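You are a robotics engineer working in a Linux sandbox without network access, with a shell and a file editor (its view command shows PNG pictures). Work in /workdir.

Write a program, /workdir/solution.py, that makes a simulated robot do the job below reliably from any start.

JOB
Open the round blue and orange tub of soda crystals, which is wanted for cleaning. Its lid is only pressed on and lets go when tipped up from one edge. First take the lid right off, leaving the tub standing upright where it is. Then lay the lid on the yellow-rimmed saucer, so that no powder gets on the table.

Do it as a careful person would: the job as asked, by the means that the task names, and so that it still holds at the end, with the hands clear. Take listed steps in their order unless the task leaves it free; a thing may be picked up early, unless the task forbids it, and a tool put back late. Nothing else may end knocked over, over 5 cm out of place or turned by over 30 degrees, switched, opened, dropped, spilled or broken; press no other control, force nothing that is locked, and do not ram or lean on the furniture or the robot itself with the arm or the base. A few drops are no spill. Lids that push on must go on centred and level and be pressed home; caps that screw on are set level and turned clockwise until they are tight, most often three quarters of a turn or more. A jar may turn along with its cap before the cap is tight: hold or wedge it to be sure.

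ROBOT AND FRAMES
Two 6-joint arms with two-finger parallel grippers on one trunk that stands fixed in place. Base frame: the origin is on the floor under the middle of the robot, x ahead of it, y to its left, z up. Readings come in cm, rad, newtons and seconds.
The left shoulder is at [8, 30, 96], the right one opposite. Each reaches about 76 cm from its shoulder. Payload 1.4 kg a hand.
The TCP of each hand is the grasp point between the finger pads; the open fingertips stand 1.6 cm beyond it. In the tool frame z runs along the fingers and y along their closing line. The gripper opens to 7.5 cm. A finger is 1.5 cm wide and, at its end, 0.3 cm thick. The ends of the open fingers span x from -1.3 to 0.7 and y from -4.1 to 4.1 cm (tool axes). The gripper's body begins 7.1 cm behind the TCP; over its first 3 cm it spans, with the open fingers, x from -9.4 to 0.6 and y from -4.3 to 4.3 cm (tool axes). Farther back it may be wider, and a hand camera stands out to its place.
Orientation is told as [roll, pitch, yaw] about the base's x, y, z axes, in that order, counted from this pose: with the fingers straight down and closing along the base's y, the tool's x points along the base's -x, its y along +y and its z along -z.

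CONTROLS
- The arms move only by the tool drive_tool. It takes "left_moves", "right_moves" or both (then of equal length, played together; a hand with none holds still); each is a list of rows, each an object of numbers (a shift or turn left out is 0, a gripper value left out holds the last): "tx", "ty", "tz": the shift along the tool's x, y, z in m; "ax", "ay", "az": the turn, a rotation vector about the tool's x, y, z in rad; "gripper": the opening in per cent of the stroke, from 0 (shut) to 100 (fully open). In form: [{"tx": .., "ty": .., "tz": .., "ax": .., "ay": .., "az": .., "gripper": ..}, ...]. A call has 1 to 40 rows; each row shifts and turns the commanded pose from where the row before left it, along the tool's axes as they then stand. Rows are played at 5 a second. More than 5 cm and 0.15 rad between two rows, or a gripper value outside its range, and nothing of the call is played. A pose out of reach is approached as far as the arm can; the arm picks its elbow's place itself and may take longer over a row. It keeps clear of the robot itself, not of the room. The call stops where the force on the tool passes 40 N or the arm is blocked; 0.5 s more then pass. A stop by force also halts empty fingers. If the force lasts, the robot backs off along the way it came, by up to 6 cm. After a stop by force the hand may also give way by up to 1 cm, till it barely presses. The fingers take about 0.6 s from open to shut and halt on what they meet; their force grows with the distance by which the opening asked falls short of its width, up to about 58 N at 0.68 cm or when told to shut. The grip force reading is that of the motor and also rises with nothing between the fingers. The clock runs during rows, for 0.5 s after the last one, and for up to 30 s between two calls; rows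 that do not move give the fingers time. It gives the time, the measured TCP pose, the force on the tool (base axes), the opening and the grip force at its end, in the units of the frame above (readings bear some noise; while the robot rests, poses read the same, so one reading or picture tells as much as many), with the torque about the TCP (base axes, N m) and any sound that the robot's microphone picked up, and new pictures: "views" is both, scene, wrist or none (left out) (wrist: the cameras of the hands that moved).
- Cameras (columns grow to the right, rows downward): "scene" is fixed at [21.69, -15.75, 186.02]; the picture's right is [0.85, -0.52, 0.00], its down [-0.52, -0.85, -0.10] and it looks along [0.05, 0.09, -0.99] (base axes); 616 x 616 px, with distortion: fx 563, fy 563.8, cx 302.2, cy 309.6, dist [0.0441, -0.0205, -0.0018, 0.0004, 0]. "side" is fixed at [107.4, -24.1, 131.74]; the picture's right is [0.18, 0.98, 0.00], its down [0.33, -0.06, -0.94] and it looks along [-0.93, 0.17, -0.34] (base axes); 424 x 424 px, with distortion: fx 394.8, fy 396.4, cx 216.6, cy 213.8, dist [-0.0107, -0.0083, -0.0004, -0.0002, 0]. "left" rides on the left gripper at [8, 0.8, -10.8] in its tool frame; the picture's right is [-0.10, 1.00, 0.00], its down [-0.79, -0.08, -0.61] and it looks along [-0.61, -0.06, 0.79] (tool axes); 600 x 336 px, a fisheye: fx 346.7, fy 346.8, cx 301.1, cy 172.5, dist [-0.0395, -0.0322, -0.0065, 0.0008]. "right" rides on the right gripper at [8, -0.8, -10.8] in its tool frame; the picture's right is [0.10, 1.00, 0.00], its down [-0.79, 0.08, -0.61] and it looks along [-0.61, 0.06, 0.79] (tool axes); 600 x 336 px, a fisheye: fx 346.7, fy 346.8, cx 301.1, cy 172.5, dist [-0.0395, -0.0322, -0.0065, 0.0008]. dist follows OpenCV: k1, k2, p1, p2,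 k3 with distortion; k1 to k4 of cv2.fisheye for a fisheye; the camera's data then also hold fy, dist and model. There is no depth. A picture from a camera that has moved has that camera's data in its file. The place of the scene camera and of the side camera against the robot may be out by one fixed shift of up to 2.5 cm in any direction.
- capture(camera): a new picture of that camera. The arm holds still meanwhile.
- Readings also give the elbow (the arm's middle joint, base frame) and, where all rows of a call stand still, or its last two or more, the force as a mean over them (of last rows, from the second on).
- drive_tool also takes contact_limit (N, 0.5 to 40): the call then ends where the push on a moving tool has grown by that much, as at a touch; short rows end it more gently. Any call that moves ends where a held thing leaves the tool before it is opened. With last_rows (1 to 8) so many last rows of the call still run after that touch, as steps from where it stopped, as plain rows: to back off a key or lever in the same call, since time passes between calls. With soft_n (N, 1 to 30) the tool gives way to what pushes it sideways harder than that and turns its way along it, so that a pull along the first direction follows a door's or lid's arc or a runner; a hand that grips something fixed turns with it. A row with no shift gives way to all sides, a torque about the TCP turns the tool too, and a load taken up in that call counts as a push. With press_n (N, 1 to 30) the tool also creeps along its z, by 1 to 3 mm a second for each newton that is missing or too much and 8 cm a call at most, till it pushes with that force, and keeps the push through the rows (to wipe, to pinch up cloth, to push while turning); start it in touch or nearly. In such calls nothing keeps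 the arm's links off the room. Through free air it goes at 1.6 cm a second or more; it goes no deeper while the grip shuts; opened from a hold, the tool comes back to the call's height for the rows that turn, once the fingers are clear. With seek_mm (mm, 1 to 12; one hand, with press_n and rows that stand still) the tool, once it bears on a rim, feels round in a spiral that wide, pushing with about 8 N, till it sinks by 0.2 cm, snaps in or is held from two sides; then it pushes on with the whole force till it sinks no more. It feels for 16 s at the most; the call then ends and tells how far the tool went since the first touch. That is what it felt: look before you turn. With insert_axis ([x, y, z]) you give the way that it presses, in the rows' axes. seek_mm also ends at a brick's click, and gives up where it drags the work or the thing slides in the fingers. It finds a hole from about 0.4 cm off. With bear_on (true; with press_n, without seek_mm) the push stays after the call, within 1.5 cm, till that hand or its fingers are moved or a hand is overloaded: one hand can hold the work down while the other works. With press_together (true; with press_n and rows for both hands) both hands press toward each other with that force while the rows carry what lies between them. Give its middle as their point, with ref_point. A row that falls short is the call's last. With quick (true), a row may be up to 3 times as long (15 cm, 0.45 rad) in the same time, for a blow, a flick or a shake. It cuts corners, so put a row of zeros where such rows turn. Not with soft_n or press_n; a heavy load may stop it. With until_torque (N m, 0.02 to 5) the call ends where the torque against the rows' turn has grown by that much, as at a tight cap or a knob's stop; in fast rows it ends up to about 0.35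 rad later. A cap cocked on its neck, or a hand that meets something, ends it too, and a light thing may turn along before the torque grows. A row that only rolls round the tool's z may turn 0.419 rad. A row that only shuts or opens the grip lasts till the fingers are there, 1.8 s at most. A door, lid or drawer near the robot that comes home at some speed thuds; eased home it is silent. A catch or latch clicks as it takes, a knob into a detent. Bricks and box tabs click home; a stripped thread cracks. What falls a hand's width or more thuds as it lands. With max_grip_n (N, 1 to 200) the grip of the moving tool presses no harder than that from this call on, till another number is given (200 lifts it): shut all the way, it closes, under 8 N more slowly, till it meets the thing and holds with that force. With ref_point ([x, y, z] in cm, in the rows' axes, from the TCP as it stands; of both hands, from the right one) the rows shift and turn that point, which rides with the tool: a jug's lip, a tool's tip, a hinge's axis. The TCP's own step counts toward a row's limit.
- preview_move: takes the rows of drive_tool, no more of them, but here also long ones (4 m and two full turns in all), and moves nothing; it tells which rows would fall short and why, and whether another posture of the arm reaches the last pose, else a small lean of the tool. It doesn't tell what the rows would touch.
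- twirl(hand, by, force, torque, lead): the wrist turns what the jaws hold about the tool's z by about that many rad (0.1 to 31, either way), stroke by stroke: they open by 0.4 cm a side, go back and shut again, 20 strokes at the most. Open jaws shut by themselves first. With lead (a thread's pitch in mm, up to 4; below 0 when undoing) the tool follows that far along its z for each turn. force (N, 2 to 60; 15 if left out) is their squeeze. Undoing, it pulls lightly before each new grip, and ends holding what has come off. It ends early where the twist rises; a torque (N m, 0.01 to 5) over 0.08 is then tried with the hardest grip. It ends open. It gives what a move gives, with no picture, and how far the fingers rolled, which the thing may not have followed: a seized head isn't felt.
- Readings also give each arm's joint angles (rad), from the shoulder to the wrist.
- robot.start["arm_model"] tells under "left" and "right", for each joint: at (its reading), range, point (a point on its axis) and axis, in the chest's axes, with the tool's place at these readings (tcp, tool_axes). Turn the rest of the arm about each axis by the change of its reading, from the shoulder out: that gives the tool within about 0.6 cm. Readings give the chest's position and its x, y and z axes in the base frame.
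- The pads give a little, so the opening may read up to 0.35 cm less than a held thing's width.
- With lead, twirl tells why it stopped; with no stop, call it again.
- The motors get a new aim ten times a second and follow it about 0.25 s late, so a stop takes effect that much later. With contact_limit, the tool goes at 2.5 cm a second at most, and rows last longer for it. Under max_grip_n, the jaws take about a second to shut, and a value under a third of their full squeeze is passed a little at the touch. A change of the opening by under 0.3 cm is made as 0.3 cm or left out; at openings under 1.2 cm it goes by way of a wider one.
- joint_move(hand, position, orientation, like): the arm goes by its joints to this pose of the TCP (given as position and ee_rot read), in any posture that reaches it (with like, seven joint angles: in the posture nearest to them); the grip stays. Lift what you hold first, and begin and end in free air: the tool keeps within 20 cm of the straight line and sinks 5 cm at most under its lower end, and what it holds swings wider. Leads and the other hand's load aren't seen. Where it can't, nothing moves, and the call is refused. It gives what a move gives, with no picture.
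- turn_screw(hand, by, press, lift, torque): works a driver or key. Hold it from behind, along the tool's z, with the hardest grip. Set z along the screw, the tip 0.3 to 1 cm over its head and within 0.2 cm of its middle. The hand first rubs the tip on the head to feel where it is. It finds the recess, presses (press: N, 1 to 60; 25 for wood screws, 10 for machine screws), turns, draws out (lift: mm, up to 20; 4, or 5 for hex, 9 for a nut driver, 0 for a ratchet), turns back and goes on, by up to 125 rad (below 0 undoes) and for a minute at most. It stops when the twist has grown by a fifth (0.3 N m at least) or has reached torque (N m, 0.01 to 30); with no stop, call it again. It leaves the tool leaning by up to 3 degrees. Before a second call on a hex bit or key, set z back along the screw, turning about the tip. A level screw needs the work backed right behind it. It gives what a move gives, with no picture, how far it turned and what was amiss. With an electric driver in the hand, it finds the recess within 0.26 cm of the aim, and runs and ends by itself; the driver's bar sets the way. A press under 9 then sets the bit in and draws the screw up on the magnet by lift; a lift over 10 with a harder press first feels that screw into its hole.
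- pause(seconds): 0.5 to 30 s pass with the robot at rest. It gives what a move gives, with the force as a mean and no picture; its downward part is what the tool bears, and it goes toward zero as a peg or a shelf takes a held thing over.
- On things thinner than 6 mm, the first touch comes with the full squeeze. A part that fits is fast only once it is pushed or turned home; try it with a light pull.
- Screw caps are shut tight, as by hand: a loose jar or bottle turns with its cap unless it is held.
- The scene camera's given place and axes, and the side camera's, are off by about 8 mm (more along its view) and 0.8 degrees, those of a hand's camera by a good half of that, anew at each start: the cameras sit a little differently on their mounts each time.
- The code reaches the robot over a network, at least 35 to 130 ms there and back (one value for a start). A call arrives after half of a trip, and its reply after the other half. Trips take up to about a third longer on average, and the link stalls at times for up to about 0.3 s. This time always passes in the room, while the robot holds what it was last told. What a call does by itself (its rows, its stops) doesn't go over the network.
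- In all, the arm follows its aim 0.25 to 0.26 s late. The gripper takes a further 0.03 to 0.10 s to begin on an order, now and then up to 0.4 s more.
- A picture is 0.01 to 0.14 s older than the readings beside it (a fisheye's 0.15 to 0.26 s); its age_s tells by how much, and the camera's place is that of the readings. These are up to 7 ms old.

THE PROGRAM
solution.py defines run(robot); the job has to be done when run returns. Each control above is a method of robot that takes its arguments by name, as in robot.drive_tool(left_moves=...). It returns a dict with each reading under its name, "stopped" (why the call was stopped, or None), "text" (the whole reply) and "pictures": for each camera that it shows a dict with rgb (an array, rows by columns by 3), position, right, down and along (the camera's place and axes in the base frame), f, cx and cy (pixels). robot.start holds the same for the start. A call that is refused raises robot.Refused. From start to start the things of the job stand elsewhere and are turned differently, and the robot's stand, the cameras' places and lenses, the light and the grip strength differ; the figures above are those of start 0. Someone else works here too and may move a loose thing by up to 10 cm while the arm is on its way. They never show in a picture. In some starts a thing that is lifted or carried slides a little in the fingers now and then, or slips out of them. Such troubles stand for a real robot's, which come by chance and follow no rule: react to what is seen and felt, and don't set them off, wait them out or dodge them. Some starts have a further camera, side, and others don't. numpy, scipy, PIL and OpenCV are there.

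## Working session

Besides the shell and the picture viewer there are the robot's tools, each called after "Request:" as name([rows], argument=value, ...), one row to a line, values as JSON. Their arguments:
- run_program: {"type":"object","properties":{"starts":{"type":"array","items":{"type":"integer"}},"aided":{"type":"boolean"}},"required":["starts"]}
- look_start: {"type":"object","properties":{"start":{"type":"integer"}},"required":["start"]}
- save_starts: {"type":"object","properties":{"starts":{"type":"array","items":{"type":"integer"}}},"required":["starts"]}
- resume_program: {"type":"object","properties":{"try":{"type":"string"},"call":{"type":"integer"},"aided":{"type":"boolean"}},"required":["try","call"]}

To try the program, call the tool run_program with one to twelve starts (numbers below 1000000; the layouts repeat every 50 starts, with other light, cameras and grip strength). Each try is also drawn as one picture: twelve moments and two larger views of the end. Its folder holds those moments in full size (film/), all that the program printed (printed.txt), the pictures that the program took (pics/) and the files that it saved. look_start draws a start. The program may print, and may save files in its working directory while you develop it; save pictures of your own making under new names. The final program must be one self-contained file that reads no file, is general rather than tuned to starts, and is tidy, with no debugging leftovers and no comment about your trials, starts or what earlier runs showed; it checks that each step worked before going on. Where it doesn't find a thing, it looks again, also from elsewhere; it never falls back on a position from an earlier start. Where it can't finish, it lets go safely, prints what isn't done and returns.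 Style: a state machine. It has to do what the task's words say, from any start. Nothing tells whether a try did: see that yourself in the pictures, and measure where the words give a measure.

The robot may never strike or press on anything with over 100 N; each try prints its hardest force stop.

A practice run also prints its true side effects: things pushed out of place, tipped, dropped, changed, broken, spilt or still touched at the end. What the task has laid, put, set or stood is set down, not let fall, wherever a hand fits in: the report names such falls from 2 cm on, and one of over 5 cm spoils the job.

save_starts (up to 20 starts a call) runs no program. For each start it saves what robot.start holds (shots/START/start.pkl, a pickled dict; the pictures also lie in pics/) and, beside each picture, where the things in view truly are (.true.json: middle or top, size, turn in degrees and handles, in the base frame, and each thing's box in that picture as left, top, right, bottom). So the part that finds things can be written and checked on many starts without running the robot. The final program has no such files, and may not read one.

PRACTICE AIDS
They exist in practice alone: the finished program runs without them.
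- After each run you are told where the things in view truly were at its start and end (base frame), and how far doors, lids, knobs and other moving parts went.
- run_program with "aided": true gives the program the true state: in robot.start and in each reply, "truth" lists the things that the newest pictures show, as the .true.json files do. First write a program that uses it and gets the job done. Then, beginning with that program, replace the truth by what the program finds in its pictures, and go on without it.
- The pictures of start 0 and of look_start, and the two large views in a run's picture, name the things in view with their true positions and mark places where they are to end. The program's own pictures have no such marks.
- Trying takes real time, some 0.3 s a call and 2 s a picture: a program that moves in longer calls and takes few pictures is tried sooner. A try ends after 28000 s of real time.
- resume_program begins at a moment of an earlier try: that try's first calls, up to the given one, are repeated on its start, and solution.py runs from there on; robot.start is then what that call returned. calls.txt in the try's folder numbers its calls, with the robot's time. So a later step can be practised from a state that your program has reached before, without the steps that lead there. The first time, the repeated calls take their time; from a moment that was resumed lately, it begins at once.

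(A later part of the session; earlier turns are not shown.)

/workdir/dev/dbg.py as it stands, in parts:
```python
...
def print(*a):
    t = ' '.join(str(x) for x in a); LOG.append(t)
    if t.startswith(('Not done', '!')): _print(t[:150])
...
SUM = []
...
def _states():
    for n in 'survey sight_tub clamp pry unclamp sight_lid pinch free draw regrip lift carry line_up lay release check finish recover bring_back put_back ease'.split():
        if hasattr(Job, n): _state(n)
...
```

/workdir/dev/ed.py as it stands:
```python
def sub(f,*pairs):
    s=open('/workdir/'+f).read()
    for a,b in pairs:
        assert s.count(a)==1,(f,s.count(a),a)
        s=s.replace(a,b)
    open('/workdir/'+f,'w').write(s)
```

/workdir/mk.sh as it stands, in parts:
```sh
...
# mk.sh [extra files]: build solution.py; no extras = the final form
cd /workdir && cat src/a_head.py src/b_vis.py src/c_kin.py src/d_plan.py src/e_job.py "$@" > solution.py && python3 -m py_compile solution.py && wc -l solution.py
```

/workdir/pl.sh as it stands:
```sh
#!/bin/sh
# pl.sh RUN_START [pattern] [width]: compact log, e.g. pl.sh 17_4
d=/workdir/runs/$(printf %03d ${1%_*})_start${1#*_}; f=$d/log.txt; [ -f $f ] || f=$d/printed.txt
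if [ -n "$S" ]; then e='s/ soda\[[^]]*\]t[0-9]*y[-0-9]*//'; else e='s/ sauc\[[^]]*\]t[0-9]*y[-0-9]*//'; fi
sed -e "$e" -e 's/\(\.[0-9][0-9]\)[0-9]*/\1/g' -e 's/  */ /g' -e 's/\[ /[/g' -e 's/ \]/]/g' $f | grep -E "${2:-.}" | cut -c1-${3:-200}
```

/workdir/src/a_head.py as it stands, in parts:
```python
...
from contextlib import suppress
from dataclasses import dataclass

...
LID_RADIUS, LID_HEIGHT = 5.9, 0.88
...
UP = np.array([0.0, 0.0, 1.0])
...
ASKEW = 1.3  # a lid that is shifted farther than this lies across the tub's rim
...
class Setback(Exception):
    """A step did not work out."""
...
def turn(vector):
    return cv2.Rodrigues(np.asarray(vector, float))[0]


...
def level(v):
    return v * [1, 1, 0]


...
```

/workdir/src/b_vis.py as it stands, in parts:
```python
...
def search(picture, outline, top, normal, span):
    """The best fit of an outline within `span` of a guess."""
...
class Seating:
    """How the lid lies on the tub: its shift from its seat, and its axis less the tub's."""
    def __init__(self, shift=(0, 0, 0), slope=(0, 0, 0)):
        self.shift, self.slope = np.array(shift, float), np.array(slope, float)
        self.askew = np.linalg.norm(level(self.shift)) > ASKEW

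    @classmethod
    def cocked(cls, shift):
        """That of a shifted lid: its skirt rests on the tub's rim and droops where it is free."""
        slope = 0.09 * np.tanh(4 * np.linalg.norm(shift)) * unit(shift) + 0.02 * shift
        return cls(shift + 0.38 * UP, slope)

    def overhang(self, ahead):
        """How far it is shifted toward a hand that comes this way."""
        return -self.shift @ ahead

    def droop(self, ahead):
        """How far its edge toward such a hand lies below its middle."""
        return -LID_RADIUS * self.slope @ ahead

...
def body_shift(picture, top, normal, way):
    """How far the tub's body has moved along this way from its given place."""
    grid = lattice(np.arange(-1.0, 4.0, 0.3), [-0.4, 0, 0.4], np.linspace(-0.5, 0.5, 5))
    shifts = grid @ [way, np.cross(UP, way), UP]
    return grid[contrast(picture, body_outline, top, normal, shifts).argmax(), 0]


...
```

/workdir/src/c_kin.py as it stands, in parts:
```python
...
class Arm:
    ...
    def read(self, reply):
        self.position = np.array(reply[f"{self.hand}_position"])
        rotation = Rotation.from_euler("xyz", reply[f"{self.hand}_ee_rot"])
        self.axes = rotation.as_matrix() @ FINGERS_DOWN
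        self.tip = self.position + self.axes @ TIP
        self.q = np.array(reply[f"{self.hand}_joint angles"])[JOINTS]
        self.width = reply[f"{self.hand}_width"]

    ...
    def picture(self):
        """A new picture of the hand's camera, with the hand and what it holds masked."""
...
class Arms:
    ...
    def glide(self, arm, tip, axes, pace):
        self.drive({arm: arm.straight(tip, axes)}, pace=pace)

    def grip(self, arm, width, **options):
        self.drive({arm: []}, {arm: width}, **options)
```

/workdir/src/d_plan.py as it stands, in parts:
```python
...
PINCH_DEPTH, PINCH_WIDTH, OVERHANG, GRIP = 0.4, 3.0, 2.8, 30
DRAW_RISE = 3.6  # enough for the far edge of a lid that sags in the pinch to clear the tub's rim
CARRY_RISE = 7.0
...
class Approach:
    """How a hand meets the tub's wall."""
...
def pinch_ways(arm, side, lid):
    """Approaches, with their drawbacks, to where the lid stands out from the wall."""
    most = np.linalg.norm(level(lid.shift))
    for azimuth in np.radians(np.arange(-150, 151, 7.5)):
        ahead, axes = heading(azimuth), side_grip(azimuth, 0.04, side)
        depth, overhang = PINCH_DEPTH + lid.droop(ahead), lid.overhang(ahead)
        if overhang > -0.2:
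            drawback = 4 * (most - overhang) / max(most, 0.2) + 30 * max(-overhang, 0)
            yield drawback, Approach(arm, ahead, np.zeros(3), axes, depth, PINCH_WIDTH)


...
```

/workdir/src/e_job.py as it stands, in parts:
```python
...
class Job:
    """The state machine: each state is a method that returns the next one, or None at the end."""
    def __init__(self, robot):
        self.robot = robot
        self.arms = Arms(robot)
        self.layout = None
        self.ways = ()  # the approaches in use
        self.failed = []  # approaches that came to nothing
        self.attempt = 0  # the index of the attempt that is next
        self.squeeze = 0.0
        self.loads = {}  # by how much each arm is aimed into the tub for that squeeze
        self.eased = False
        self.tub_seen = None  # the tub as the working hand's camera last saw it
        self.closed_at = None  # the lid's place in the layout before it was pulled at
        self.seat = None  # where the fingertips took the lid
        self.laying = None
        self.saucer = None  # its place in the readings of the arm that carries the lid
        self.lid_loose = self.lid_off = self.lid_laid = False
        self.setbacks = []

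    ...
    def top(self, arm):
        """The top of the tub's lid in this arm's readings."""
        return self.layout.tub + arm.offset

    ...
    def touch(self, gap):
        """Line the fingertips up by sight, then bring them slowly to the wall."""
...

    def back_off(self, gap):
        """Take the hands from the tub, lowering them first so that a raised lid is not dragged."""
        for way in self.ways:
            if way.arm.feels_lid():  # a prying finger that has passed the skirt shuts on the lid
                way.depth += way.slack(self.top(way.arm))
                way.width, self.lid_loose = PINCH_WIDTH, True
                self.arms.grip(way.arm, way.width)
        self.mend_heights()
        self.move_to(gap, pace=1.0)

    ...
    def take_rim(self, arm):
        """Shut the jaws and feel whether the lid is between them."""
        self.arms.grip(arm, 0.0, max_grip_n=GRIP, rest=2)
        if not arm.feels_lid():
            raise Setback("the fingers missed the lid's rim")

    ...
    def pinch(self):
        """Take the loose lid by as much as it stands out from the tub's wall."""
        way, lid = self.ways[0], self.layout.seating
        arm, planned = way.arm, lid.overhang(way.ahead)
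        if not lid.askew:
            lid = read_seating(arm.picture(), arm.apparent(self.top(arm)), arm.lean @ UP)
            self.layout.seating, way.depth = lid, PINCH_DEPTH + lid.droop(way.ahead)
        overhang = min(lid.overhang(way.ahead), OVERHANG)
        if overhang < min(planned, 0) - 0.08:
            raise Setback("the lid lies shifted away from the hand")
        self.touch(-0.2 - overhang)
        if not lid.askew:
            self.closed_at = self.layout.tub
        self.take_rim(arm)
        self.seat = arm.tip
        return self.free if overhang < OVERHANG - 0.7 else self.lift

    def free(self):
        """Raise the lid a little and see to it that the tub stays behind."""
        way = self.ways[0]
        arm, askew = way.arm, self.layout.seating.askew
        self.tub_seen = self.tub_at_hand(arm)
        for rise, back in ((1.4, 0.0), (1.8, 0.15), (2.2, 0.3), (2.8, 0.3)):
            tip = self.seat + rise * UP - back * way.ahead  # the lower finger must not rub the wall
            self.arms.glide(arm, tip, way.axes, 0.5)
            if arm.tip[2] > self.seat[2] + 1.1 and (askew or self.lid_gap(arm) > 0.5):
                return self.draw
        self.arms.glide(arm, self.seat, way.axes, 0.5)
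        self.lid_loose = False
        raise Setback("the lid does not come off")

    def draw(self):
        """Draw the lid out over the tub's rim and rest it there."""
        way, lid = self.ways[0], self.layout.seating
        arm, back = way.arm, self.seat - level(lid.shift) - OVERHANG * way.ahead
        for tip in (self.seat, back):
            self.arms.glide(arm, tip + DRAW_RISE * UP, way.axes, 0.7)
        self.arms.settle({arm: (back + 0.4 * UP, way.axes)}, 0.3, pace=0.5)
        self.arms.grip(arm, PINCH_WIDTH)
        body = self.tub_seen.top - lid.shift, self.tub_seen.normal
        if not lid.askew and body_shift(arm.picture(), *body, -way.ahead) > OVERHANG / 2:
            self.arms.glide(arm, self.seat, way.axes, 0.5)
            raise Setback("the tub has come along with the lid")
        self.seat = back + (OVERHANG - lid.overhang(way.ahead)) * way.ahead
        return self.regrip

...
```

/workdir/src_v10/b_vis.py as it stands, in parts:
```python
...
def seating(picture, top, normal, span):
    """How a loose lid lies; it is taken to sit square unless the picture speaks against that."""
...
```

Request:
run_program(starts=[100004,1001,1101,802,821,824,837,846], aided=true)

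```text
start 100004: the program ran to its end; ended at 132 s after 89 calls; force stops 0; side effects: none; picture: runs/062_start100004/film.png
truly, at the start (base frame, cm): soda crystals tub middle [36.4, -20.1, 94.0], turned 156.0 degrees; lid middle [36.4, -20.1, 99.2], turned 156.0 degrees; saucer middle [44.0, -3.9, 89.5], turned -93.0 degrees; ramekin middle [53.8, -42.0, 90.9], turned -90.0 degrees; monitor power button middle [40.8, -81.6, 103.6], slid to -0.0 (shut 0.0, open 0.2); round stool seat middle [9.0, -56.0, 64.3], turned to -0.0 degrees (shut -1350.0, open 4050.0)
truly, at the end (base frame, cm): soda crystals tub middle [36.6, -20.8, 94.0], turned 152.0 degrees; lid middle [43.4, -2.7, 90.8], turned 164.0 degrees; saucer middle [43.9, -4.0, 89.5], turned -97.0 degrees; ramekin middle [53.8, -42.0, 90.9], turned -90.0 degrees; monitor power button middle [40.8, -81.6, 103.6], slid to -0.0 (shut 0.0, open 0.2)
truly, parts that move: monitor power button slides from 0 (shut) to 2 (open) mm: -0 at the start, -0 to -0 on the way, -0 at the end; round stool seat turns from -1350 (shut) to 4050 (open) degrees: -0 at the start, -0 to -0 on the way, -0 at the end
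! sight_lid: a move has fallen short
! short Q12+ lid off 1.4 z90.8 t6 n89

start 1001: the program ran to its end; ended at 147 s after 97 calls; force stops 0; side effects: none; picture: runs/062_start1001/film.png
truly, at the start (base frame, cm): soda crystals tub middle [47.8, -18.1, 94.0], turned 87.0 degrees; lid middle [47.8, -18.1, 99.2], turned 87.0 degrees; saucer middle [40.7, 16.2, 89.5], turned 47.0 degrees; ramekin middle [53.0, -42.0, 90.9], turned -90.0 degrees; monitor power button middle [40.8, -81.6, 103.6], slid to -0.0 (shut 0.0, open 0.2); round stool seat middle [9.0, -56.0, 64.3], turned to -0.0 degrees (shut -1350.0, open 4050.0)
truly, at the end (base frame, cm): soda crystals tub middle [48.5, -18.4, 94.0], turned 82.0 degrees; lid middle [40.2, 15.0, 90.7], turned -170.0 degrees; saucer middle [40.7, 16.3, 89.5], turned 48.0 degrees; ramekin middle [53.0, -42.0, 90.9], turned -90.0 degrees; monitor power button middle [40.8, -81.6, 103.6], slid to -0.0 (shut 0.0, open 0.2)
truly, parts that move: monitor power button slides from 0 (shut) to 2 (open) mm: -0 at the start, -0 to -0 on the way, -0 at the end; round stool seat turns from -1350 (shut) to 4050 (open) degrees: -0 at the start, -0 to -0 on the way, -0 at the end
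! pinch: the lid lies shifted away from the hand
! pass0 Q16- lid off 1.4 z90.7 t5 n97

start 1101: the program ran to its end; ended at 118 s after 81 calls; force stops 0; side effects: none; picture: runs/062_start1101/film.png
truly, at the start (base frame, cm): soda crystals tub middle [47.8, -18.1, 94.0], turned 87.0 degrees; lid middle [47.8, -18.1, 99.2], turned 87.0 degrees; saucer middle [40.7, 16.2, 89.5], turned 47.0 degrees; ramekin middle [53.0, -42.0, 90.9], turned -90.0 degrees; monitor power button middle [40.8, -81.6, 103.6], slid to -0.0 (shut 0.0, open 0.2); round stool seat middle [9.0, -56.0, 64.3], turned to -0.0 degrees (shut -1350.0, open 4050.0)
truly, at the end (base frame, cm): soda crystals tub middle [48.4, -18.2, 94.0], turned 86.0 degrees; lid middle [40.0, 15.8, 90.8], turned 94.0 degrees; saucer middle [40.9, 16.7, 89.5], turned 45.0 degrees; ramekin middle [53.0, -42.0, 90.9], turned -90.0 degrees; monitor power button middle [40.8, -81.6, 103.6], slid to -0.0 (shut 0.0, open 0.2)
truly, parts that move: monitor power button slides from 0 (shut) to 2 (open) mm: -0 at the start, -0 to -0 on the way, -0 at the end; round stool seat turns from -1350 (shut) to 4050 (open) degrees: -0 at the start, -0 to -0 on the way, -0 at the end
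! pass0 Q16+ lid off 1.3 z90.8 t7 n81

start 802: the program ran to its end; ended at 228 s after 140 calls; force stops 0; side effects: none; picture: runs/062_start802/film.png
truly, at the start (base frame, cm): soda crystals tub middle [67.5, -23.2, 94.0], turned -27.0 degrees; lid middle [67.5, -23.2, 99.2], turned -27.0 degrees; saucer middle [58.6, -0.1, 89.5], turned 140.0 degrees; round stool seat middle [14.0, -61.0, 64.3], turned to -0.0 degrees (shut -1350.0, open 4050.0)
truly, at the end (base frame, cm): soda crystals tub middle [67.4, -22.8, 94.0], turned -28.0 degrees; lid middle [56.4, -0.1, 90.8], turned 48.0 degrees; saucer middle [57.8, 0.2, 89.5], turned 137.0 degrees
truly, parts that move: round stool seat turns from -1350 (shut) to 4050 (open) degrees: -0 at the start, -0 to -0 on the way, -0 at the end
! pry: stopped in row 1 (left hand): the arm was blocked (hand on s
! draw: injected slip
! pinch: the lid lies shifted away from the hand
! var6 E lid off 1.4 z90.8 t8 n140

start 821: the program ran to its end; ended at 133 s after 107 calls; force stops 0; side effects: none; picture: runs/062_start821/film.png
truly, at the start (base frame, cm): soda crystals tub middle [72.1, -10.9, 94.0], turned -17.0 degrees; lid middle [72.1, -10.9, 99.2], turned -17.0 degrees; saucer middle [54.4, -0.5, 89.5], turned -26.0 degrees; ramekin middle [80.0, -40.4, 90.9], turned -90.0 degrees; round stool seat middle [24.0, -61.0, 64.3], turned to -0.0 degrees (shut -1350.0, open 4050.0)
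truly, at the end (base frame, cm): soda crystals tub middle [71.7, -10.7, 94.0], turned -20.0 degrees; lid middle [73.3, -11.0, 99.6], turned -20.0 degrees; saucer middle [54.4, -0.5, 89.5], turned -26.0 degrees
truly, parts that move: round stool seat turns from -1350 (shut) to 4050 (open) degrees: -0 at the start, -0 to -0 on the way, -0 at the end
! draw: stopped in row 4 (right hand): the held thing left the tool;
! sight_lid: no hand can take the lid to the saucer
! sight_lid: no hand can take the lid to the saucer
! sight_lid: no hand can take the lid to the saucer
! sight_lid: no hand can take the lid to the saucer
! sight_lid: no hand can take the lid to the saucer
! sight_lid: no hand can take the lid to the saucer
! sight_lid: no hand can take the lid to the saucer
Not done: take the lid off the tub and lay it on the saucer (no hand can take the lid to the saucer).
! var6 E Q11+ lid off 21.6 z99.6 t7 n107

start 824: the program ran to its end; ended at 160 s after 102 calls; force stops 0; side effects: none; picture: runs/062_start824/film.png
truly, at the start (base frame, cm): soda crystals tub middle [38.2, -17.1, 94.0], turned 178.0 degrees; lid middle [38.2, -17.1, 99.2], turned 178.0 degrees; saucer middle [52.4, 11.8, 89.5], turned -11.0 degrees; ramekin middle [58.2, -42.0, 90.9], turned -90.0 degrees; monitor power button middle [40.8, -81.6, 103.6], slid to -0.0 (shut 0.0, open 0.2); round stool seat middle [9.0, -56.0, 64.3], turned to -0.0 degrees (shut -1350.0, open 4050.0)
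truly, at the end (base frame, cm): soda crystals tub middle [38.8, -17.7, 94.0], turned 175.0 degrees; lid middle [51.9, 11.4, 90.8], turned 157.0 degrees; saucer middle [53.0, 12.1, 89.5], turned -11.0 degrees; ramekin middle [58.2, -42.0, 90.9], turned -90.0 degrees; monitor power button middle [40.8, -81.6, 103.6], slid to -0.0 (shut 0.0, open 0.2)
truly, parts that move: monitor power button slides from 0 (shut) to 2 (open) mm: -0 at the start, -0 to -0 on the way, -0 at the end; round stool seat turns from -1350 (shut) to 4050 (open) degrees: -0 at the start, -0 to -0 on the way, -0 at the end
! draw: injected slip
! var6 Q12+ lid off 1.3 z90.8 t7 n102

start 837: the program ran to its end; ended at 195 s after 123 calls; force stops 0; side effects: none; picture: runs/062_start837/film.png
truly, at the start (base frame, cm): soda crystals tub middle [52.9, -12.7, 94.0], turned 117.0 degrees; lid middle [52.9, -12.7, 99.2], turned 117.0 degrees; saucer middle [49.4, 16.0, 89.5], turned -175.0 degrees; monitor power button middle [40.8, -81.6, 103.6], slid to -0.0 (shut 0.0, open 0.2); round stool seat middle [9.0, -56.0, 64.3], turned to -0.0 degrees (shut -1350.0, open 4050.0)
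truly, at the end (base frame, cm): soda crystals tub middle [53.4, -12.6, 94.0], turned 118.0 degrees; lid middle [48.5, 15.7, 90.7], turned 94.0 degrees; saucer middle [49.8, 16.3, 89.5], turned -175.0 degrees; monitor power button middle [40.8, -81.6, 103.6], slid to -0.0 (shut 0.0, open 0.2); ramekin middle [65.0, -29.7, 90.9], turned -90.0 degrees
truly, parts that move: monitor power button slides from 0 (shut) to 2 (open) mm: -0 at the start, -0 to -0 on the way, -0 at the end; round stool seat turns from -1350 (shut) to 4050 (open) degrees: -0 at the start, -0 to -0 on the way, -0 at the end
! draw: injected slip
! pinch: the lid lies shifted away from the hand
! var6 Q12+ lid off 1.4 z90.7 t6 n123

start 846: the program ran to its end; ended at 196 s after 120 calls; force stops 0; side effects: none; picture: runs/062_start846/film.png
truly, at the start (base frame, cm): soda crystals tub middle [63.2, -12.0, 94.0], turned 133.0 degrees; lid middle [63.2, -12.0, 99.2], turned 133.0 degrees; saucer middle [40.6, 16.3, 89.5], turned -59.0 degrees; monitor power button middle [40.8, -81.6, 103.6], slid to -0.0 (shut 0.0, open 0.2); round stool seat middle [9.0, -56.0, 64.3], turned to -0.0 degrees (shut -1350.0, open 4050.0)
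truly, at the end (base frame, cm): soda crystals tub middle [64.1, -11.7, 94.0], turned 132.0 degrees; lid middle [40.0, 15.6, 90.7], turned 135.0 degrees; saucer middle [40.8, 16.7, 89.5], turned -59.0 degrees; monitor power button middle [40.8, -81.6, 103.6], slid to -0.0 (shut 0.0, open 0.2); ramekin middle [65.0, -32.8, 90.9], turned -90.0 degrees
truly, parts that move: monitor power button slides from 0 (shut) to 2 (open) mm: -0 at the start, -0 to -0 on the way, -0 at the end; round stool seat turns from -1350 (shut) to 4050 (open) degrees: -0 at the start, -0 to -0 on the way, -0 at the end
! draw: injected slip
! pinch: the lid lies shifted away from the hand
! var6 Q12+ lid off 1.4 z90.7 t5 n120
```

```bash
cd /workdir && ./pl.sh 62_821 . 190 | sed -n '/^pinch/,/no hand/p' | grep -v "fit " | head -40; grep -l "left the tool" runs/0[3-9]*/log.txt | while read f; do echo $f; grep -B3 -A2 -m1 "left the tool" $f | sed -e 's/ sauc.*//' -e 's/\(\.[0-9][0-9]\)[0-9]*/\1/g' -e 's/  */ /g'| cut -c1-170 | grep -v fit; done
```

```text
pinch
 #60 cap right soda[71.3,-10.6,94.0]t0y-19 lid[71.3,-10.6,99.3]t0y-19
 seating [0. 0. 0.13] [0. 0. 0.]
 #61 cap right soda[71.3,-10.6,94.0]t0y-19 lid[71.3,-10.6,99.3]t0y-19
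 locate [70.98 -10.86 100.95]
 #62 t83 | r [63.85 -9.05 100.73] e[-0.29 -0.04 0.56] w3.06 F[-5 -3 1] m0.44 soda[71.3,-10.6,94.0]t0y-19 lid[71.3,-10.6,99.3]t0y-19
 #63 t84 | r [64.83 -9.1 100.5] e[-0.27 0.07 0.62] w3.06 F[-5 -3 1] m0.45 soda[71.3,-10.6,94.0]t0y-19 lid[71.3,-10.6,99.3]t0y-19
 #64 t86 | r [65.6 -9.2 100.3] e[-0.5 0.35 0.52] w3.06 F[-11 -5 2] m0.45 soda[71.5,-10.6,94.0]t0y-20 lid[71.5,-10.6,99.3]t0y-20
 #65 t88 | r [65.75 -9.15 100.39] e[-0.35 0.4 0.61] w0.86 F[-5 -2 1] m0.45 soda[71.7,-10.7,94.0]t0y-20 lid[71.8,-10.6,99.6]t3y-20
free
 #66 cap right soda[71.7,-10.7,94.0]t0y-20 lid[71.8,-10.6,99.6]t3y-20
 #67 t90 | r [65.64 -9.16 101.19] e[-0.05 0.05 -1.3] w0.86 F[1 2 -3] m0.45 soda[71.7,-10.7,94.0]t0y-20 lid[71.7,-10.7,100.2]t2y-20
 #68 t91 | r [65.58 -9.02 101.91] e[-0. -0.05 -1.52] w0.86 F[0 0 -3] m0.45 soda[71.7,-10.7,94.0]t0y-20 lid[71.7,-10.7,100.9]t3y-20
 #69 cap right soda[71.7,-10.7,94.0]t0y-20 lid[71.7,-10.7,100.9]t3y-20
 lid_gap 1.51
draw
 #70 STOP stopped in row 4 (right hand): the held thing left the tool; the commanded pose is now the measured one []
 #70 t93 | r [65.73 -9.11 103.43] e[-0.04 0.05 -0.01] w0.00 F[0 -1 0] m0.45 soda[71.7,-10.7,94.0]t0y-20 lid[73.3,-11.0,99.6]t7y-20
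! draw: stopped in row 4 (right hand): the held thing left the tool;
recover
 #71 t94 | r [65.73 -9.09 103.44] e[-0.04 0.07 0.] w3.00 F[1 1 0] m0.45 soda[71.7,-10.7,94.0]t0y-20 lid[73.3,-11.0,99.6]t7y-20
 #72 t97 | r [65.76 -9.17 102.12] e[0.04 0.03 2.22] w2.98 F[-3 -1 4] m0.45 soda[71.7,-10.7,94.0]t0y-20 lid[73.3,-11.0,99.6]t7y-20
 #73 t98 | r [65.69 -9.03 102.09] e[0.16 0.02 3.42] w2.96 F[-2 -1 6] m0.45 soda[71.7,-10.7,94.0]t0y-20 lid[73.3,-11.0,99.6]t7y-20
 #74 t99 | r [65.74 -9.15 102.05] e[0.06 0.19 3.47] w2.96 F[-2 -1 5] m0.45 soda[71.7,-10.7,94.0]t0y-20 lid[73.3,-11.0,99.6]t7y-20
 #75 t100 | r [65.69 -9.02 102.07] e[0.16 0.12 3.5] w2.96 F[0 0 4] m0.45 soda[71.7,-10.7,94.0]t0y-20 lid[73.3,-11.0,99.6]t7y-20
 #76 t102 | r [60.26 -7.99 99.96] e[0.23 0.06 -0.73] w3.00 F[5 4 -1] m0.38 soda[71.7,-10.7,94.0]t0y-20 lid[73.3,-11.0,99.6]t7y-20
survey
 #77 t107 | l [33.81 29.85 106.92] e[0.02 0.01 -0.08] w0.30 F[1 -1 0] m0.19 | r [34. -30.31 107.19] e[0.21 -0.21 0.19] w3.00 F[4 0 3] m0.18 soda[71.7,-10.7,94.0]t0y-20 lid[73.3,-11.0,99.6]t7
 #80 cap scene soda[71.7,-10.7,94.0]t0y-20 lid[73.3,-11.0,99.6]t7y-20
 discs [(array([54.2, -1.8]), 6.62, 1.42, 10), (array([75.5, -9.2]), 6.12, 1.37, 76)]
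sight_lid
! sight_lid: no hand can take the lid to the saucer
runs/035_start11/log.txt
 lid_gap 0.87
 #50 t82 | l [ 65. 1.67 103.21] e[ 0.15 0.09 -1.4 ] w0.88 F[ 2 -1 -2] m0.34 soda[65.2,-3.6,94.0]t0y7 lid[65.2,-3.3,102.0]t22y6
carry
 #51 STOP stopped in row 7 (left hand): the held thing left the tool; the commanded pose is now the measured one []
 #51 t85 | l [ 65.03 12.81 104.52] e[ 0.02 -0.05 -0.05] w0.00 F[1 0 0] m0.51 soda[65.2,-3.6,94.0]t0y7 lid[105.8,7.0,6.3]t116y113
Not done: stopped in row 7 (left hand): the held thing left the tool; the commanded pose is now the measured one
runs/035_start8/log.txt
recover
 #66 t94 | r [39.36 14.16 95.43] e[ 0.23 0.32 -0.62] w0.89 F[ 3 4 -2] m0.39 soda[54.0,-17.2,94.0]t0y-51 lid[38.7,18.7,92.7]t28y9
survey
 #67 STOP stopped in row 17 (right hand): the held thing left the tool; the commanded pose is now the measured one []
 #67 t98 | l [ 33.77 29.98 106.94] e[ 0.02 -0.01 0. ] w1.30 F[1 0 0] m0.18 | r [ 48.66 -29.48 105.33] e[-0.01 -0.01 0.03] w0.00 F[-1 0 1] m0.74 soda[53.6,-19.1,94.0]t0y-4
Not done: stopped in row 17 (right hand): the held thing left the tool; the commanded pose is now the measured one
runs/052_start364/log.txt
 lid_gap 1.19
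draw
 #49 STOP stopped in row 5 (right hand): the held thing left the tool; the commanded pose is now the measured one []
 #49 t78 | r [ 54.67 -4.55 102.61] e[ 0.01 0.02 -0. ] w0.00 F[0 0 0] m0.40 soda[60.1,-5.0,94.0]t0y-141 lid[64.1,-5.1,99.4]t9y-130
! draw: stopped in row 5 (right hand): the held thing left the tool;
runs/059_start94/log.txt
 lid_gap 1.31
draw
 #49 STOP stopped in row 5 (right hand): the held thing left the tool; the commanded pose is now the measured one []
 #49 t74 | r [ 47.12 -22.27 103.7 ] e[-0.01 -0.02 -0.01] w0.00 F[-1 0 0] m0.44 soda[51.6,-18.6,94.0]t0y-118 lid[53.1,-17.4,99.6]t7y-117
! draw: stopped in row 5 (right hand): the held thing left the tool;
runs/062_start821/log.txt
 lid_gap 1.51
draw
 #70 STOP stopped in row 4 (right hand): the held thing left the tool; the commanded pose is now the measured one []
 #70 t93 | r [ 65.73 -9.11 103.43] e[-0.04 0.05 -0.01] w0.00 F[ 0 -1 0] m0.45 soda[71.7,-10.7,94.0]t0y-20 lid[73.3,-11.0,99.6]t7y-20
! draw: stopped in row 4 (right hand): the held thing left the tool;
```

```bash
cd /workdir && cp -r src src_v15 && cat > /tmp/e.py <<'E'
exec(open('/workdir/dev/ed.py').read())
sub('src/b_vis.py',
('''        self.askew = np.linalg.norm(level(self.shift)) > ASKEW
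''','''        self.offset = np.linalg.norm(level(self.shift))
        self.askew = self.offset > ASKEW
'''),
('''    def droop(self, ahead):
''','''    def recedes(self, ahead):
        """Whether it is shifted straight away from such a hand."""
        return self.overhang(ahead) < -0.85 * self.offset

    def droop(self, ahead):
'''))
sub('src/d_plan.py',
('''DRAW_RISE = 3.6''','''SCOOP_DIP, SCOOP_BITE = np.radians(10), 1.2
SCOOP_ROOM = 2.0  # a lid that is shifted so far bares enough of the tub's rim to rest a finger on
DRAW_RISE = 3.6'''),
('''    """Approaches, with their drawbacks, to where the lid stands out from the wall."""
    most = np.linalg.norm(level(lid.shift))
''','''    """Approaches, with their drawbacks, to where the lid stands out or else gapes."""
'''),
('''        if overhang > -0.2:
            drawback = 4 * (most - overhang) / max(most, 0.2) + 30 * max(-overhang, 0)
            yield drawback, Approach(arm, ahead, np.zeros(3), axes, depth, PINCH_WIDTH)
''','''        way = Approach(arm, ahead, np.zeros(3), axes, depth, PINCH_WIDTH)
        if lid.recedes(ahead):
            yield 3 + 10 * (lid.offset + overhang) / lid.offset, way
        elif overhang > -0.04:
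            yield 4 * (lid.offset - overhang) / max(lid.offset, 0.2), way
'''))
sub('src/e_job.py',
('''        self.seat = None  # where the fingertips took the lid
''','''        self.seat = None  # where the fingertips took the lid
        self.bite = 0.0  # how much deeper than on a lid that lies square they took it
'''),
('''    def back_off(self, gap):
''','''    def touch_lid(self, gap):
        """Bring the fingertips to the loose lid, and note where it belongs on the tub."""
        self.touch(gap)
        if not self.layout.seating.askew:
            self.closed_at = self.layout.tub - level(self.layout.seating.shift)

    def back_off(self, gap):
'''),
('''        way, lid = self.ways[0], self.layout.seating
        arm, planned = way.arm, lid.overhang(way.ahead)
''','''        way = self.ways[0]
        arm, lid = way.arm, self.layout.seating
'''),
('''        overhang = min(lid.overhang(way.ahead), OVERHANG)
        if overhang < min(planned, 0) - 0.08:
            raise Setback("the lid lies shifted away from the hand")
        self.touch(-0.2 - overhang)
        if not lid.askew:
            self.closed_at = self.layout.tub
        self.take_rim(arm)
        self.seat = arm.tip
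        return self.free if overhang < OVERHANG - 0.7 else self.lift
''','''        if lid.recedes(way.ahead):
            return self.scoop
        self.bite = min(lid.overhang(way.ahead), OVERHANG)
        if self.bite < -0.08:
            raise Setback("the lid does not stand out toward the hand")
        self.touch_lid(-0.2 - self.bite)
        self.take_rim(arm)
        self.seat = arm.tip
        return self.free if self.bite < OVERHANG - 0.7 else self.lift

    def scoop(self):
        """Slide the lower finger in over the tub's rim, under the raised edge of a shifted lid."""
        way, lid = self.ways[0], self.layout.seating
        arm, dip = way.arm, turn(SCOOP_DIP * np.cross(UP, way.ahead))
        self.ways = (replace(way, axes=dip @ way.axes, depth=way.depth - PINCH_WIDTH / 2),)
        shove = max(SCOOP_ROOM + lid.overhang(way.ahead), 0)
        self.touch_lid(-shove if shove else 0.4)
        for forward, down in ((-0.25, 1.5), (SCOOP_BITE + (0.6 if shove else 1.0), 0.8)):
            self.arms.glide(arm, arm.tip + forward * way.ahead - down * UP, dip @ way.axes, 0.5)
        self.take_rim(arm)
        self.ways, self.bite = (way,), SCOOP_BITE
        self.layout.seating = Seating.cocked(level(lid.shift) + shove * way.ahead)
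        self.seat = level(arm.tip) + (self.top(arm)[2] - LID_HEIGHT) * UP
        return self.draw
'''),
('''        body = self.tub_seen.top - lid.shift, self.tub_seen.normal
        if not lid.askew and body_shift(arm.picture(), *body, -way.ahead) > OVERHANG / 2:
            self.arms.glide(arm, self.seat, way.axes, 0.5)
            raise Setback("the tub has come along with the lid")
        self.seat = back + (OVERHANG - lid.overhang(way.ahead)) * way.ahead
''','''        if not lid.askew:
            body = self.tub_seen.top - lid.shift, self.tub_seen.normal
            if body_shift(arm.picture(), *body, -way.ahead) > OVERHANG / 2:
                self.arms.glide(arm, self.seat, way.axes, 0.5)
                raise Setback("the tub has come along with the lid")
        self.seat = back + (OVERHANG - self.bite) * way.ahead
'''))
sub('src/a_head.py',('from dataclasses import dataclass','from dataclasses import dataclass, replace'))
sub('dev/dbg.py',('sight_lid pinch free','sight_lid pinch scoop free'))
E
python3 /tmp/e.py && awk 'length>100{print FILENAME": "FNR}' src/*.py
cat > dev/f_scoop.py <<'E'

# injection: the lid is let go above the tub, D cm farther from the hand; the scoop is preferred
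import os, re
_V = int(re.search(r'start(\d+)', os.getcwd())[1]) // 50 % 4
_D = (0.0, 0.5, 1.2, 2.5)[_V]; SUM.append(f'D{_D}'); _c = []; _draw = Job.draw; _pw = pinch_ways
def draw(s):
    if _c: return _draw(s)
    _c.append(1); way = s.ways[0]; arm = way.arm
    for tip in (s.seat + 3.0 * UP, s.seat + 3.0 * UP + _D * way.ahead): s.arms.glide(arm, tip, way.axes, 0.7)
    s.arms.grip(arm, 2.6); s.arms.glide(arm, arm.tip - 3.5 * way.ahead, way.axes, 3.5); s.arms.grip(arm, 0.0)
    print('   INJECT drop'); raise Setback('injected slip')
Job.draw = draw
def pinch_ways(arm, side, lid):
    return [(c - 3 if lid.recedes(w.ahead) else c + 5 * (lid.offset > 0), w) for c, w in _pw(arm, side, lid)]
E
./mk.sh dev/dbg.py dev/f_scoop.py
```

```text
1638 solution.py
```

Request:
run_program(starts=[2004,2071,2110,2165,2055,2137], aided=true)

```text
start 2004: the program ran to its end; ended at 169 s after 109 calls; force stops 0; side effects: none; picture: runs/063_start2004/film.png
truly, at the start (base frame, cm): soda crystals tub middle [36.4, -20.1, 94.0], turned 156.0 degrees; lid middle [36.4, -20.1, 99.2], turned 156.0 degrees; saucer middle [44.0, -3.9, 89.5], turned -93.0 degrees; ramekin middle [53.8, -42.0, 90.9], turned -90.0 degrees; monitor power button middle [40.8, -81.6, 103.6], slid to -0.0 (shut 0.0, open 0.2); round stool seat middle [9.0, -56.0, 64.3], turned to -0.0 degrees (shut -1350.0, open 4050.0)
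truly, at the end (base frame, cm): soda crystals tub middle [37.0, -21.5, 94.0], turned 152.0 degrees; lid middle [43.4, -2.9, 90.8], turned 148.0 degrees; saucer middle [43.9, -4.1, 89.5], turned -96.0 degrees; ramekin middle [53.8, -42.0, 90.9], turned -90.0 degrees
truly, parts that move: monitor power button slides from 0 (shut) to 2 (open) mm: -0 at the start, -0 to -0 on the way, -0 at the end; round stool seat turns from -1350 (shut) to 4050 (open) degrees: -0 at the start, -0 to -0 on the way, -0 at the end
! draw: injected slip
! D0.0 Q12+ lid off 1.3 z90.8 t6 n109

start 2071: the program ran to its end; ended at 235 s after 141 calls; force stops 0; side effects: none; picture: runs/063_start2071/film.png
truly, at the start (base frame, cm): soda crystals tub middle [72.1, -10.9, 94.0], turned -17.0 degrees; lid middle [72.1, -10.9, 99.2], turned -17.0 degrees; saucer middle [54.4, -0.5, 89.5], turned -26.0 degrees; ramekin middle [80.0, -40.4, 90.9], turned -90.0 degrees; round stool seat middle [24.0, -61.0, 64.3], turned to -0.0 degrees (shut -1350.0, open 4050.0)
truly, at the end (base frame, cm): soda crystals tub middle [72.7, -9.9, 94.0], turned -22.0 degrees; lid middle [55.0, 0.4, 90.7], turned 38.0 degrees; saucer middle [54.2, -0.6, 89.5], turned -23.0 degrees
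truly, parts that move: round stool seat turns from -1350 (shut) to 4050 (open) degrees: -0 at the start, -0 to -0 on the way, -0 at the end
! draw: injected slip
! D0.5 E Q11+ lid off 1.3 z90.7 t5 n141

start 2110: the program ran to its end; ended at 166 s after 108 calls; force stops 0; side effects: none; picture: runs/063_start2110/film.png
truly, at the start (base frame, cm): soda crystals tub middle [61.1, -14.2, 94.0], turned -15.0 degrees; lid middle [61.1, -14.2, 99.2], turned -15.0 degrees; saucer middle [43.6, 3.0, 89.5], turned -17.0 degrees; monitor power button middle [40.8, -86.6, 103.6], slid to -0.0 (shut 0.0, open 0.2); ramekin middle [65.0, -43.9, 90.9], turned -90.0 degrees; round stool seat middle [9.0, -61.0, 64.3], turned to -0.0 degrees (shut -1350.0, open 4050.0)
truly, at the end (base frame, cm): soda crystals tub middle [61.9, -15.2, 94.0], turned -18.0 degrees; lid middle [42.9, 4.2, 90.8], turned -32.0 degrees; saucer middle [43.5, 2.8, 89.5], turned -19.0 degrees; ramekin middle [65.0, -43.9, 90.9], turned -90.0 degrees
truly, parts that move: monitor power button slides from 0 (shut) to 2 (open) mm: -0 at the start, -0 to -0 on the way, -0 at the end; round stool seat turns from -1350 (shut) to 4050 (open) degrees: -0 at the start, -0 to -0 on the way, -0 at the end
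! draw: injected slip
! D1.2 Q12+ lid off 1.5 z90.8 t8 n108

start 2165: the program ran to its end; ended at 174 s after 112 calls; force stops 0; side effects: none; picture: runs/063_start2165/film.png
truly, at the start (base frame, cm): soda crystals tub middle [51.9, -14.4, 94.0], turned -44.0 degrees; lid middle [51.9, -14.4, 99.2], turned -44.0 degrees; saucer middle [50.5, 18.7, 89.5], turned -173.0 degrees; round stool seat middle [14.0, -56.0, 64.3], turned to -0.0 degrees (shut -1350.0, open 4050.0); ramekin middle [70.0, -33.5, 90.9], turned -90.0 degrees
truly, at the end (base frame, cm): soda crystals tub middle [53.3, -13.6, 94.0], turned -45.0 degrees; lid middle [49.3, 17.9, 90.7], turned -43.0 degrees; saucer middle [50.4, 18.6, 89.5], turned -173.0 degrees; ramekin middle [70.0, -33.5, 90.9], turned -90.0 degrees
truly, parts that move: round stool seat turns from -1350 (shut) to 4050 (open) degrees: -0 at the start, -0 to -0 on the way, -0 at the end
! draw: injected slip
! D2.5 Q12+ lid off 1.3 z90.7 t5 n112

start 2055: the program ran to its end; ended at 243 s after 134 calls; force stops 0; side effects: none; picture: runs/063_start2055/film.png
truly, at the start (base frame, cm): soda crystals tub middle [46.1, -21.7, 94.0], turned -121.0 degrees; lid middle [46.1, -21.7, 99.2], turned -121.0 degrees; saucer middle [53.1, 19.9, 89.5], turned 148.0 degrees; monitor power button middle [40.8, -76.6, 103.6], slid to -0.0 (shut 0.0, open 0.2); ramekin middle [57.7, -37.0, 90.9], turned -90.0 degrees; round stool seat middle [9.0, -51.0, 64.3], turned to -0.0 degrees (shut -1350.0, open 4050.0)
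truly, at the end (base frame, cm): soda crystals tub middle [46.7, -22.0, 94.0], turned -124.0 degrees; lid middle [52.1, 19.3, 90.7], turned -111.0 degrees; saucer middle [53.1, 20.0, 89.5], turned 147.0 degrees; monitor power button middle [40.8, -76.6, 103.6], slid to -0.0 (shut 0.0, open 0.2); ramekin middle [57.7, -37.0, 90.9], turned -90.0 degrees
truly, parts that move: monitor power button slides from 0 (shut) to 2 (open) mm: -0 at the start, -0 to -0 on the way, -0 at the end; round stool seat turns from -1350 (shut) to 4050 (open) degrees: -0 at the start, -0 to -0 on the way, -0 at the end
! draw: injected slip
! pinch: the lid does not stand out toward the hand
! pinch: the lid does not stand out toward the hand
! D0.5 Q12+ lid off 1.2 z90.7 t4 n134

start 2137: the program ran to its end; ended at 193 s after 128 calls; force stops 0; side effects: none; picture: runs/063_start2137/film.png
truly, at the start (base frame, cm): soda crystals tub middle [52.9, -12.7, 94.0], turned 117.0 degrees; lid middle [52.9, -12.7, 99.2], turned 117.0 degrees; saucer middle [49.4, 16.0, 89.5], turned -175.0 degrees; monitor power button middle [40.8, -81.6, 103.6], slid to -0.0 (shut 0.0, open 0.2); round stool seat middle [9.0, -56.0, 64.3], turned to -0.0 degrees (shut -1350.0, open 4050.0)
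truly, at the end (base frame, cm): soda crystals tub middle [53.8, -13.6, 94.0], turned 111.0 degrees; lid middle [48.8, 16.6, 90.7], turned 117.0 degrees; saucer middle [49.6, 15.7, 89.5], turned -177.0 degrees; ramekin middle [65.0, -29.7, 90.9], turned -90.0 degrees
truly, parts that move: monitor power button slides from 0 (shut) to 2 (open) mm: -0 at the start, -0 to -0 on the way, -0 at the end; round stool seat turns from -1350 (shut) to 4050 (open) degrees: -0 at the start, -0 to -0 on the way, -0 at the end
! draw: injected slip
! D1.2 Q12- Q16+ lid off 1.2 z90.7 t7 n128
```

```bash
cd /workdir && ls runs | tail -20 && cat pl.sh && cat mk.sh && wc -l src/*.py
```

```text
061_start815
061_start822
061_start833
061_start839
061_start841
061_start848
062_start100004
062_start1001
062_start1101
062_start802
062_start821
062_start824
062_start837
062_start846
063_start2004
063_start2055
063_start2071
063_start2110
063_start2137
063_start2165
#!/bin/sh
# pl.sh RUN_START [pattern] [width]: compact log, e.g. pl.sh 17_4
d=/workdir/runs/$(printf %03d ${1%_*})_start${1#*_}; f=$d/log.txt; [ -f $f ] || f=$d/printed.txt
if [ -n "$S" ]; then e='s/ soda\[[^]]*\]t[0-9]*y[-0-9]*//'; else e='s/ sauc\[[^]]*\]t[0-9]*y[-0-9]*//'; fi
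sed -e "$e" -e 's/\(\.[0-9][0-9]\)[0-9]*/\1/g' -e 's/  */ /g' -e 's/\[ /[/g' -e 's/ \]/]/g' $f | grep -E "${2:-.}" | cut -c1-${3:-200}
#!/bin/sh
# mk.sh [extra files]: build solution.py; no extras = the final form
cd /workdir && cat src/a_head.py src/b_vis.py src/c_kin.py src/d_plan.py src/e_job.py "$@" > solution.py && python3 -m py_compile solution.py && wc -l solution.py
  122 src/a_head.py
  382 src/b_vis.py
  270 src/c_kin.py
  255 src/d_plan.py
  479 src/e_job.py
 1508 total
```

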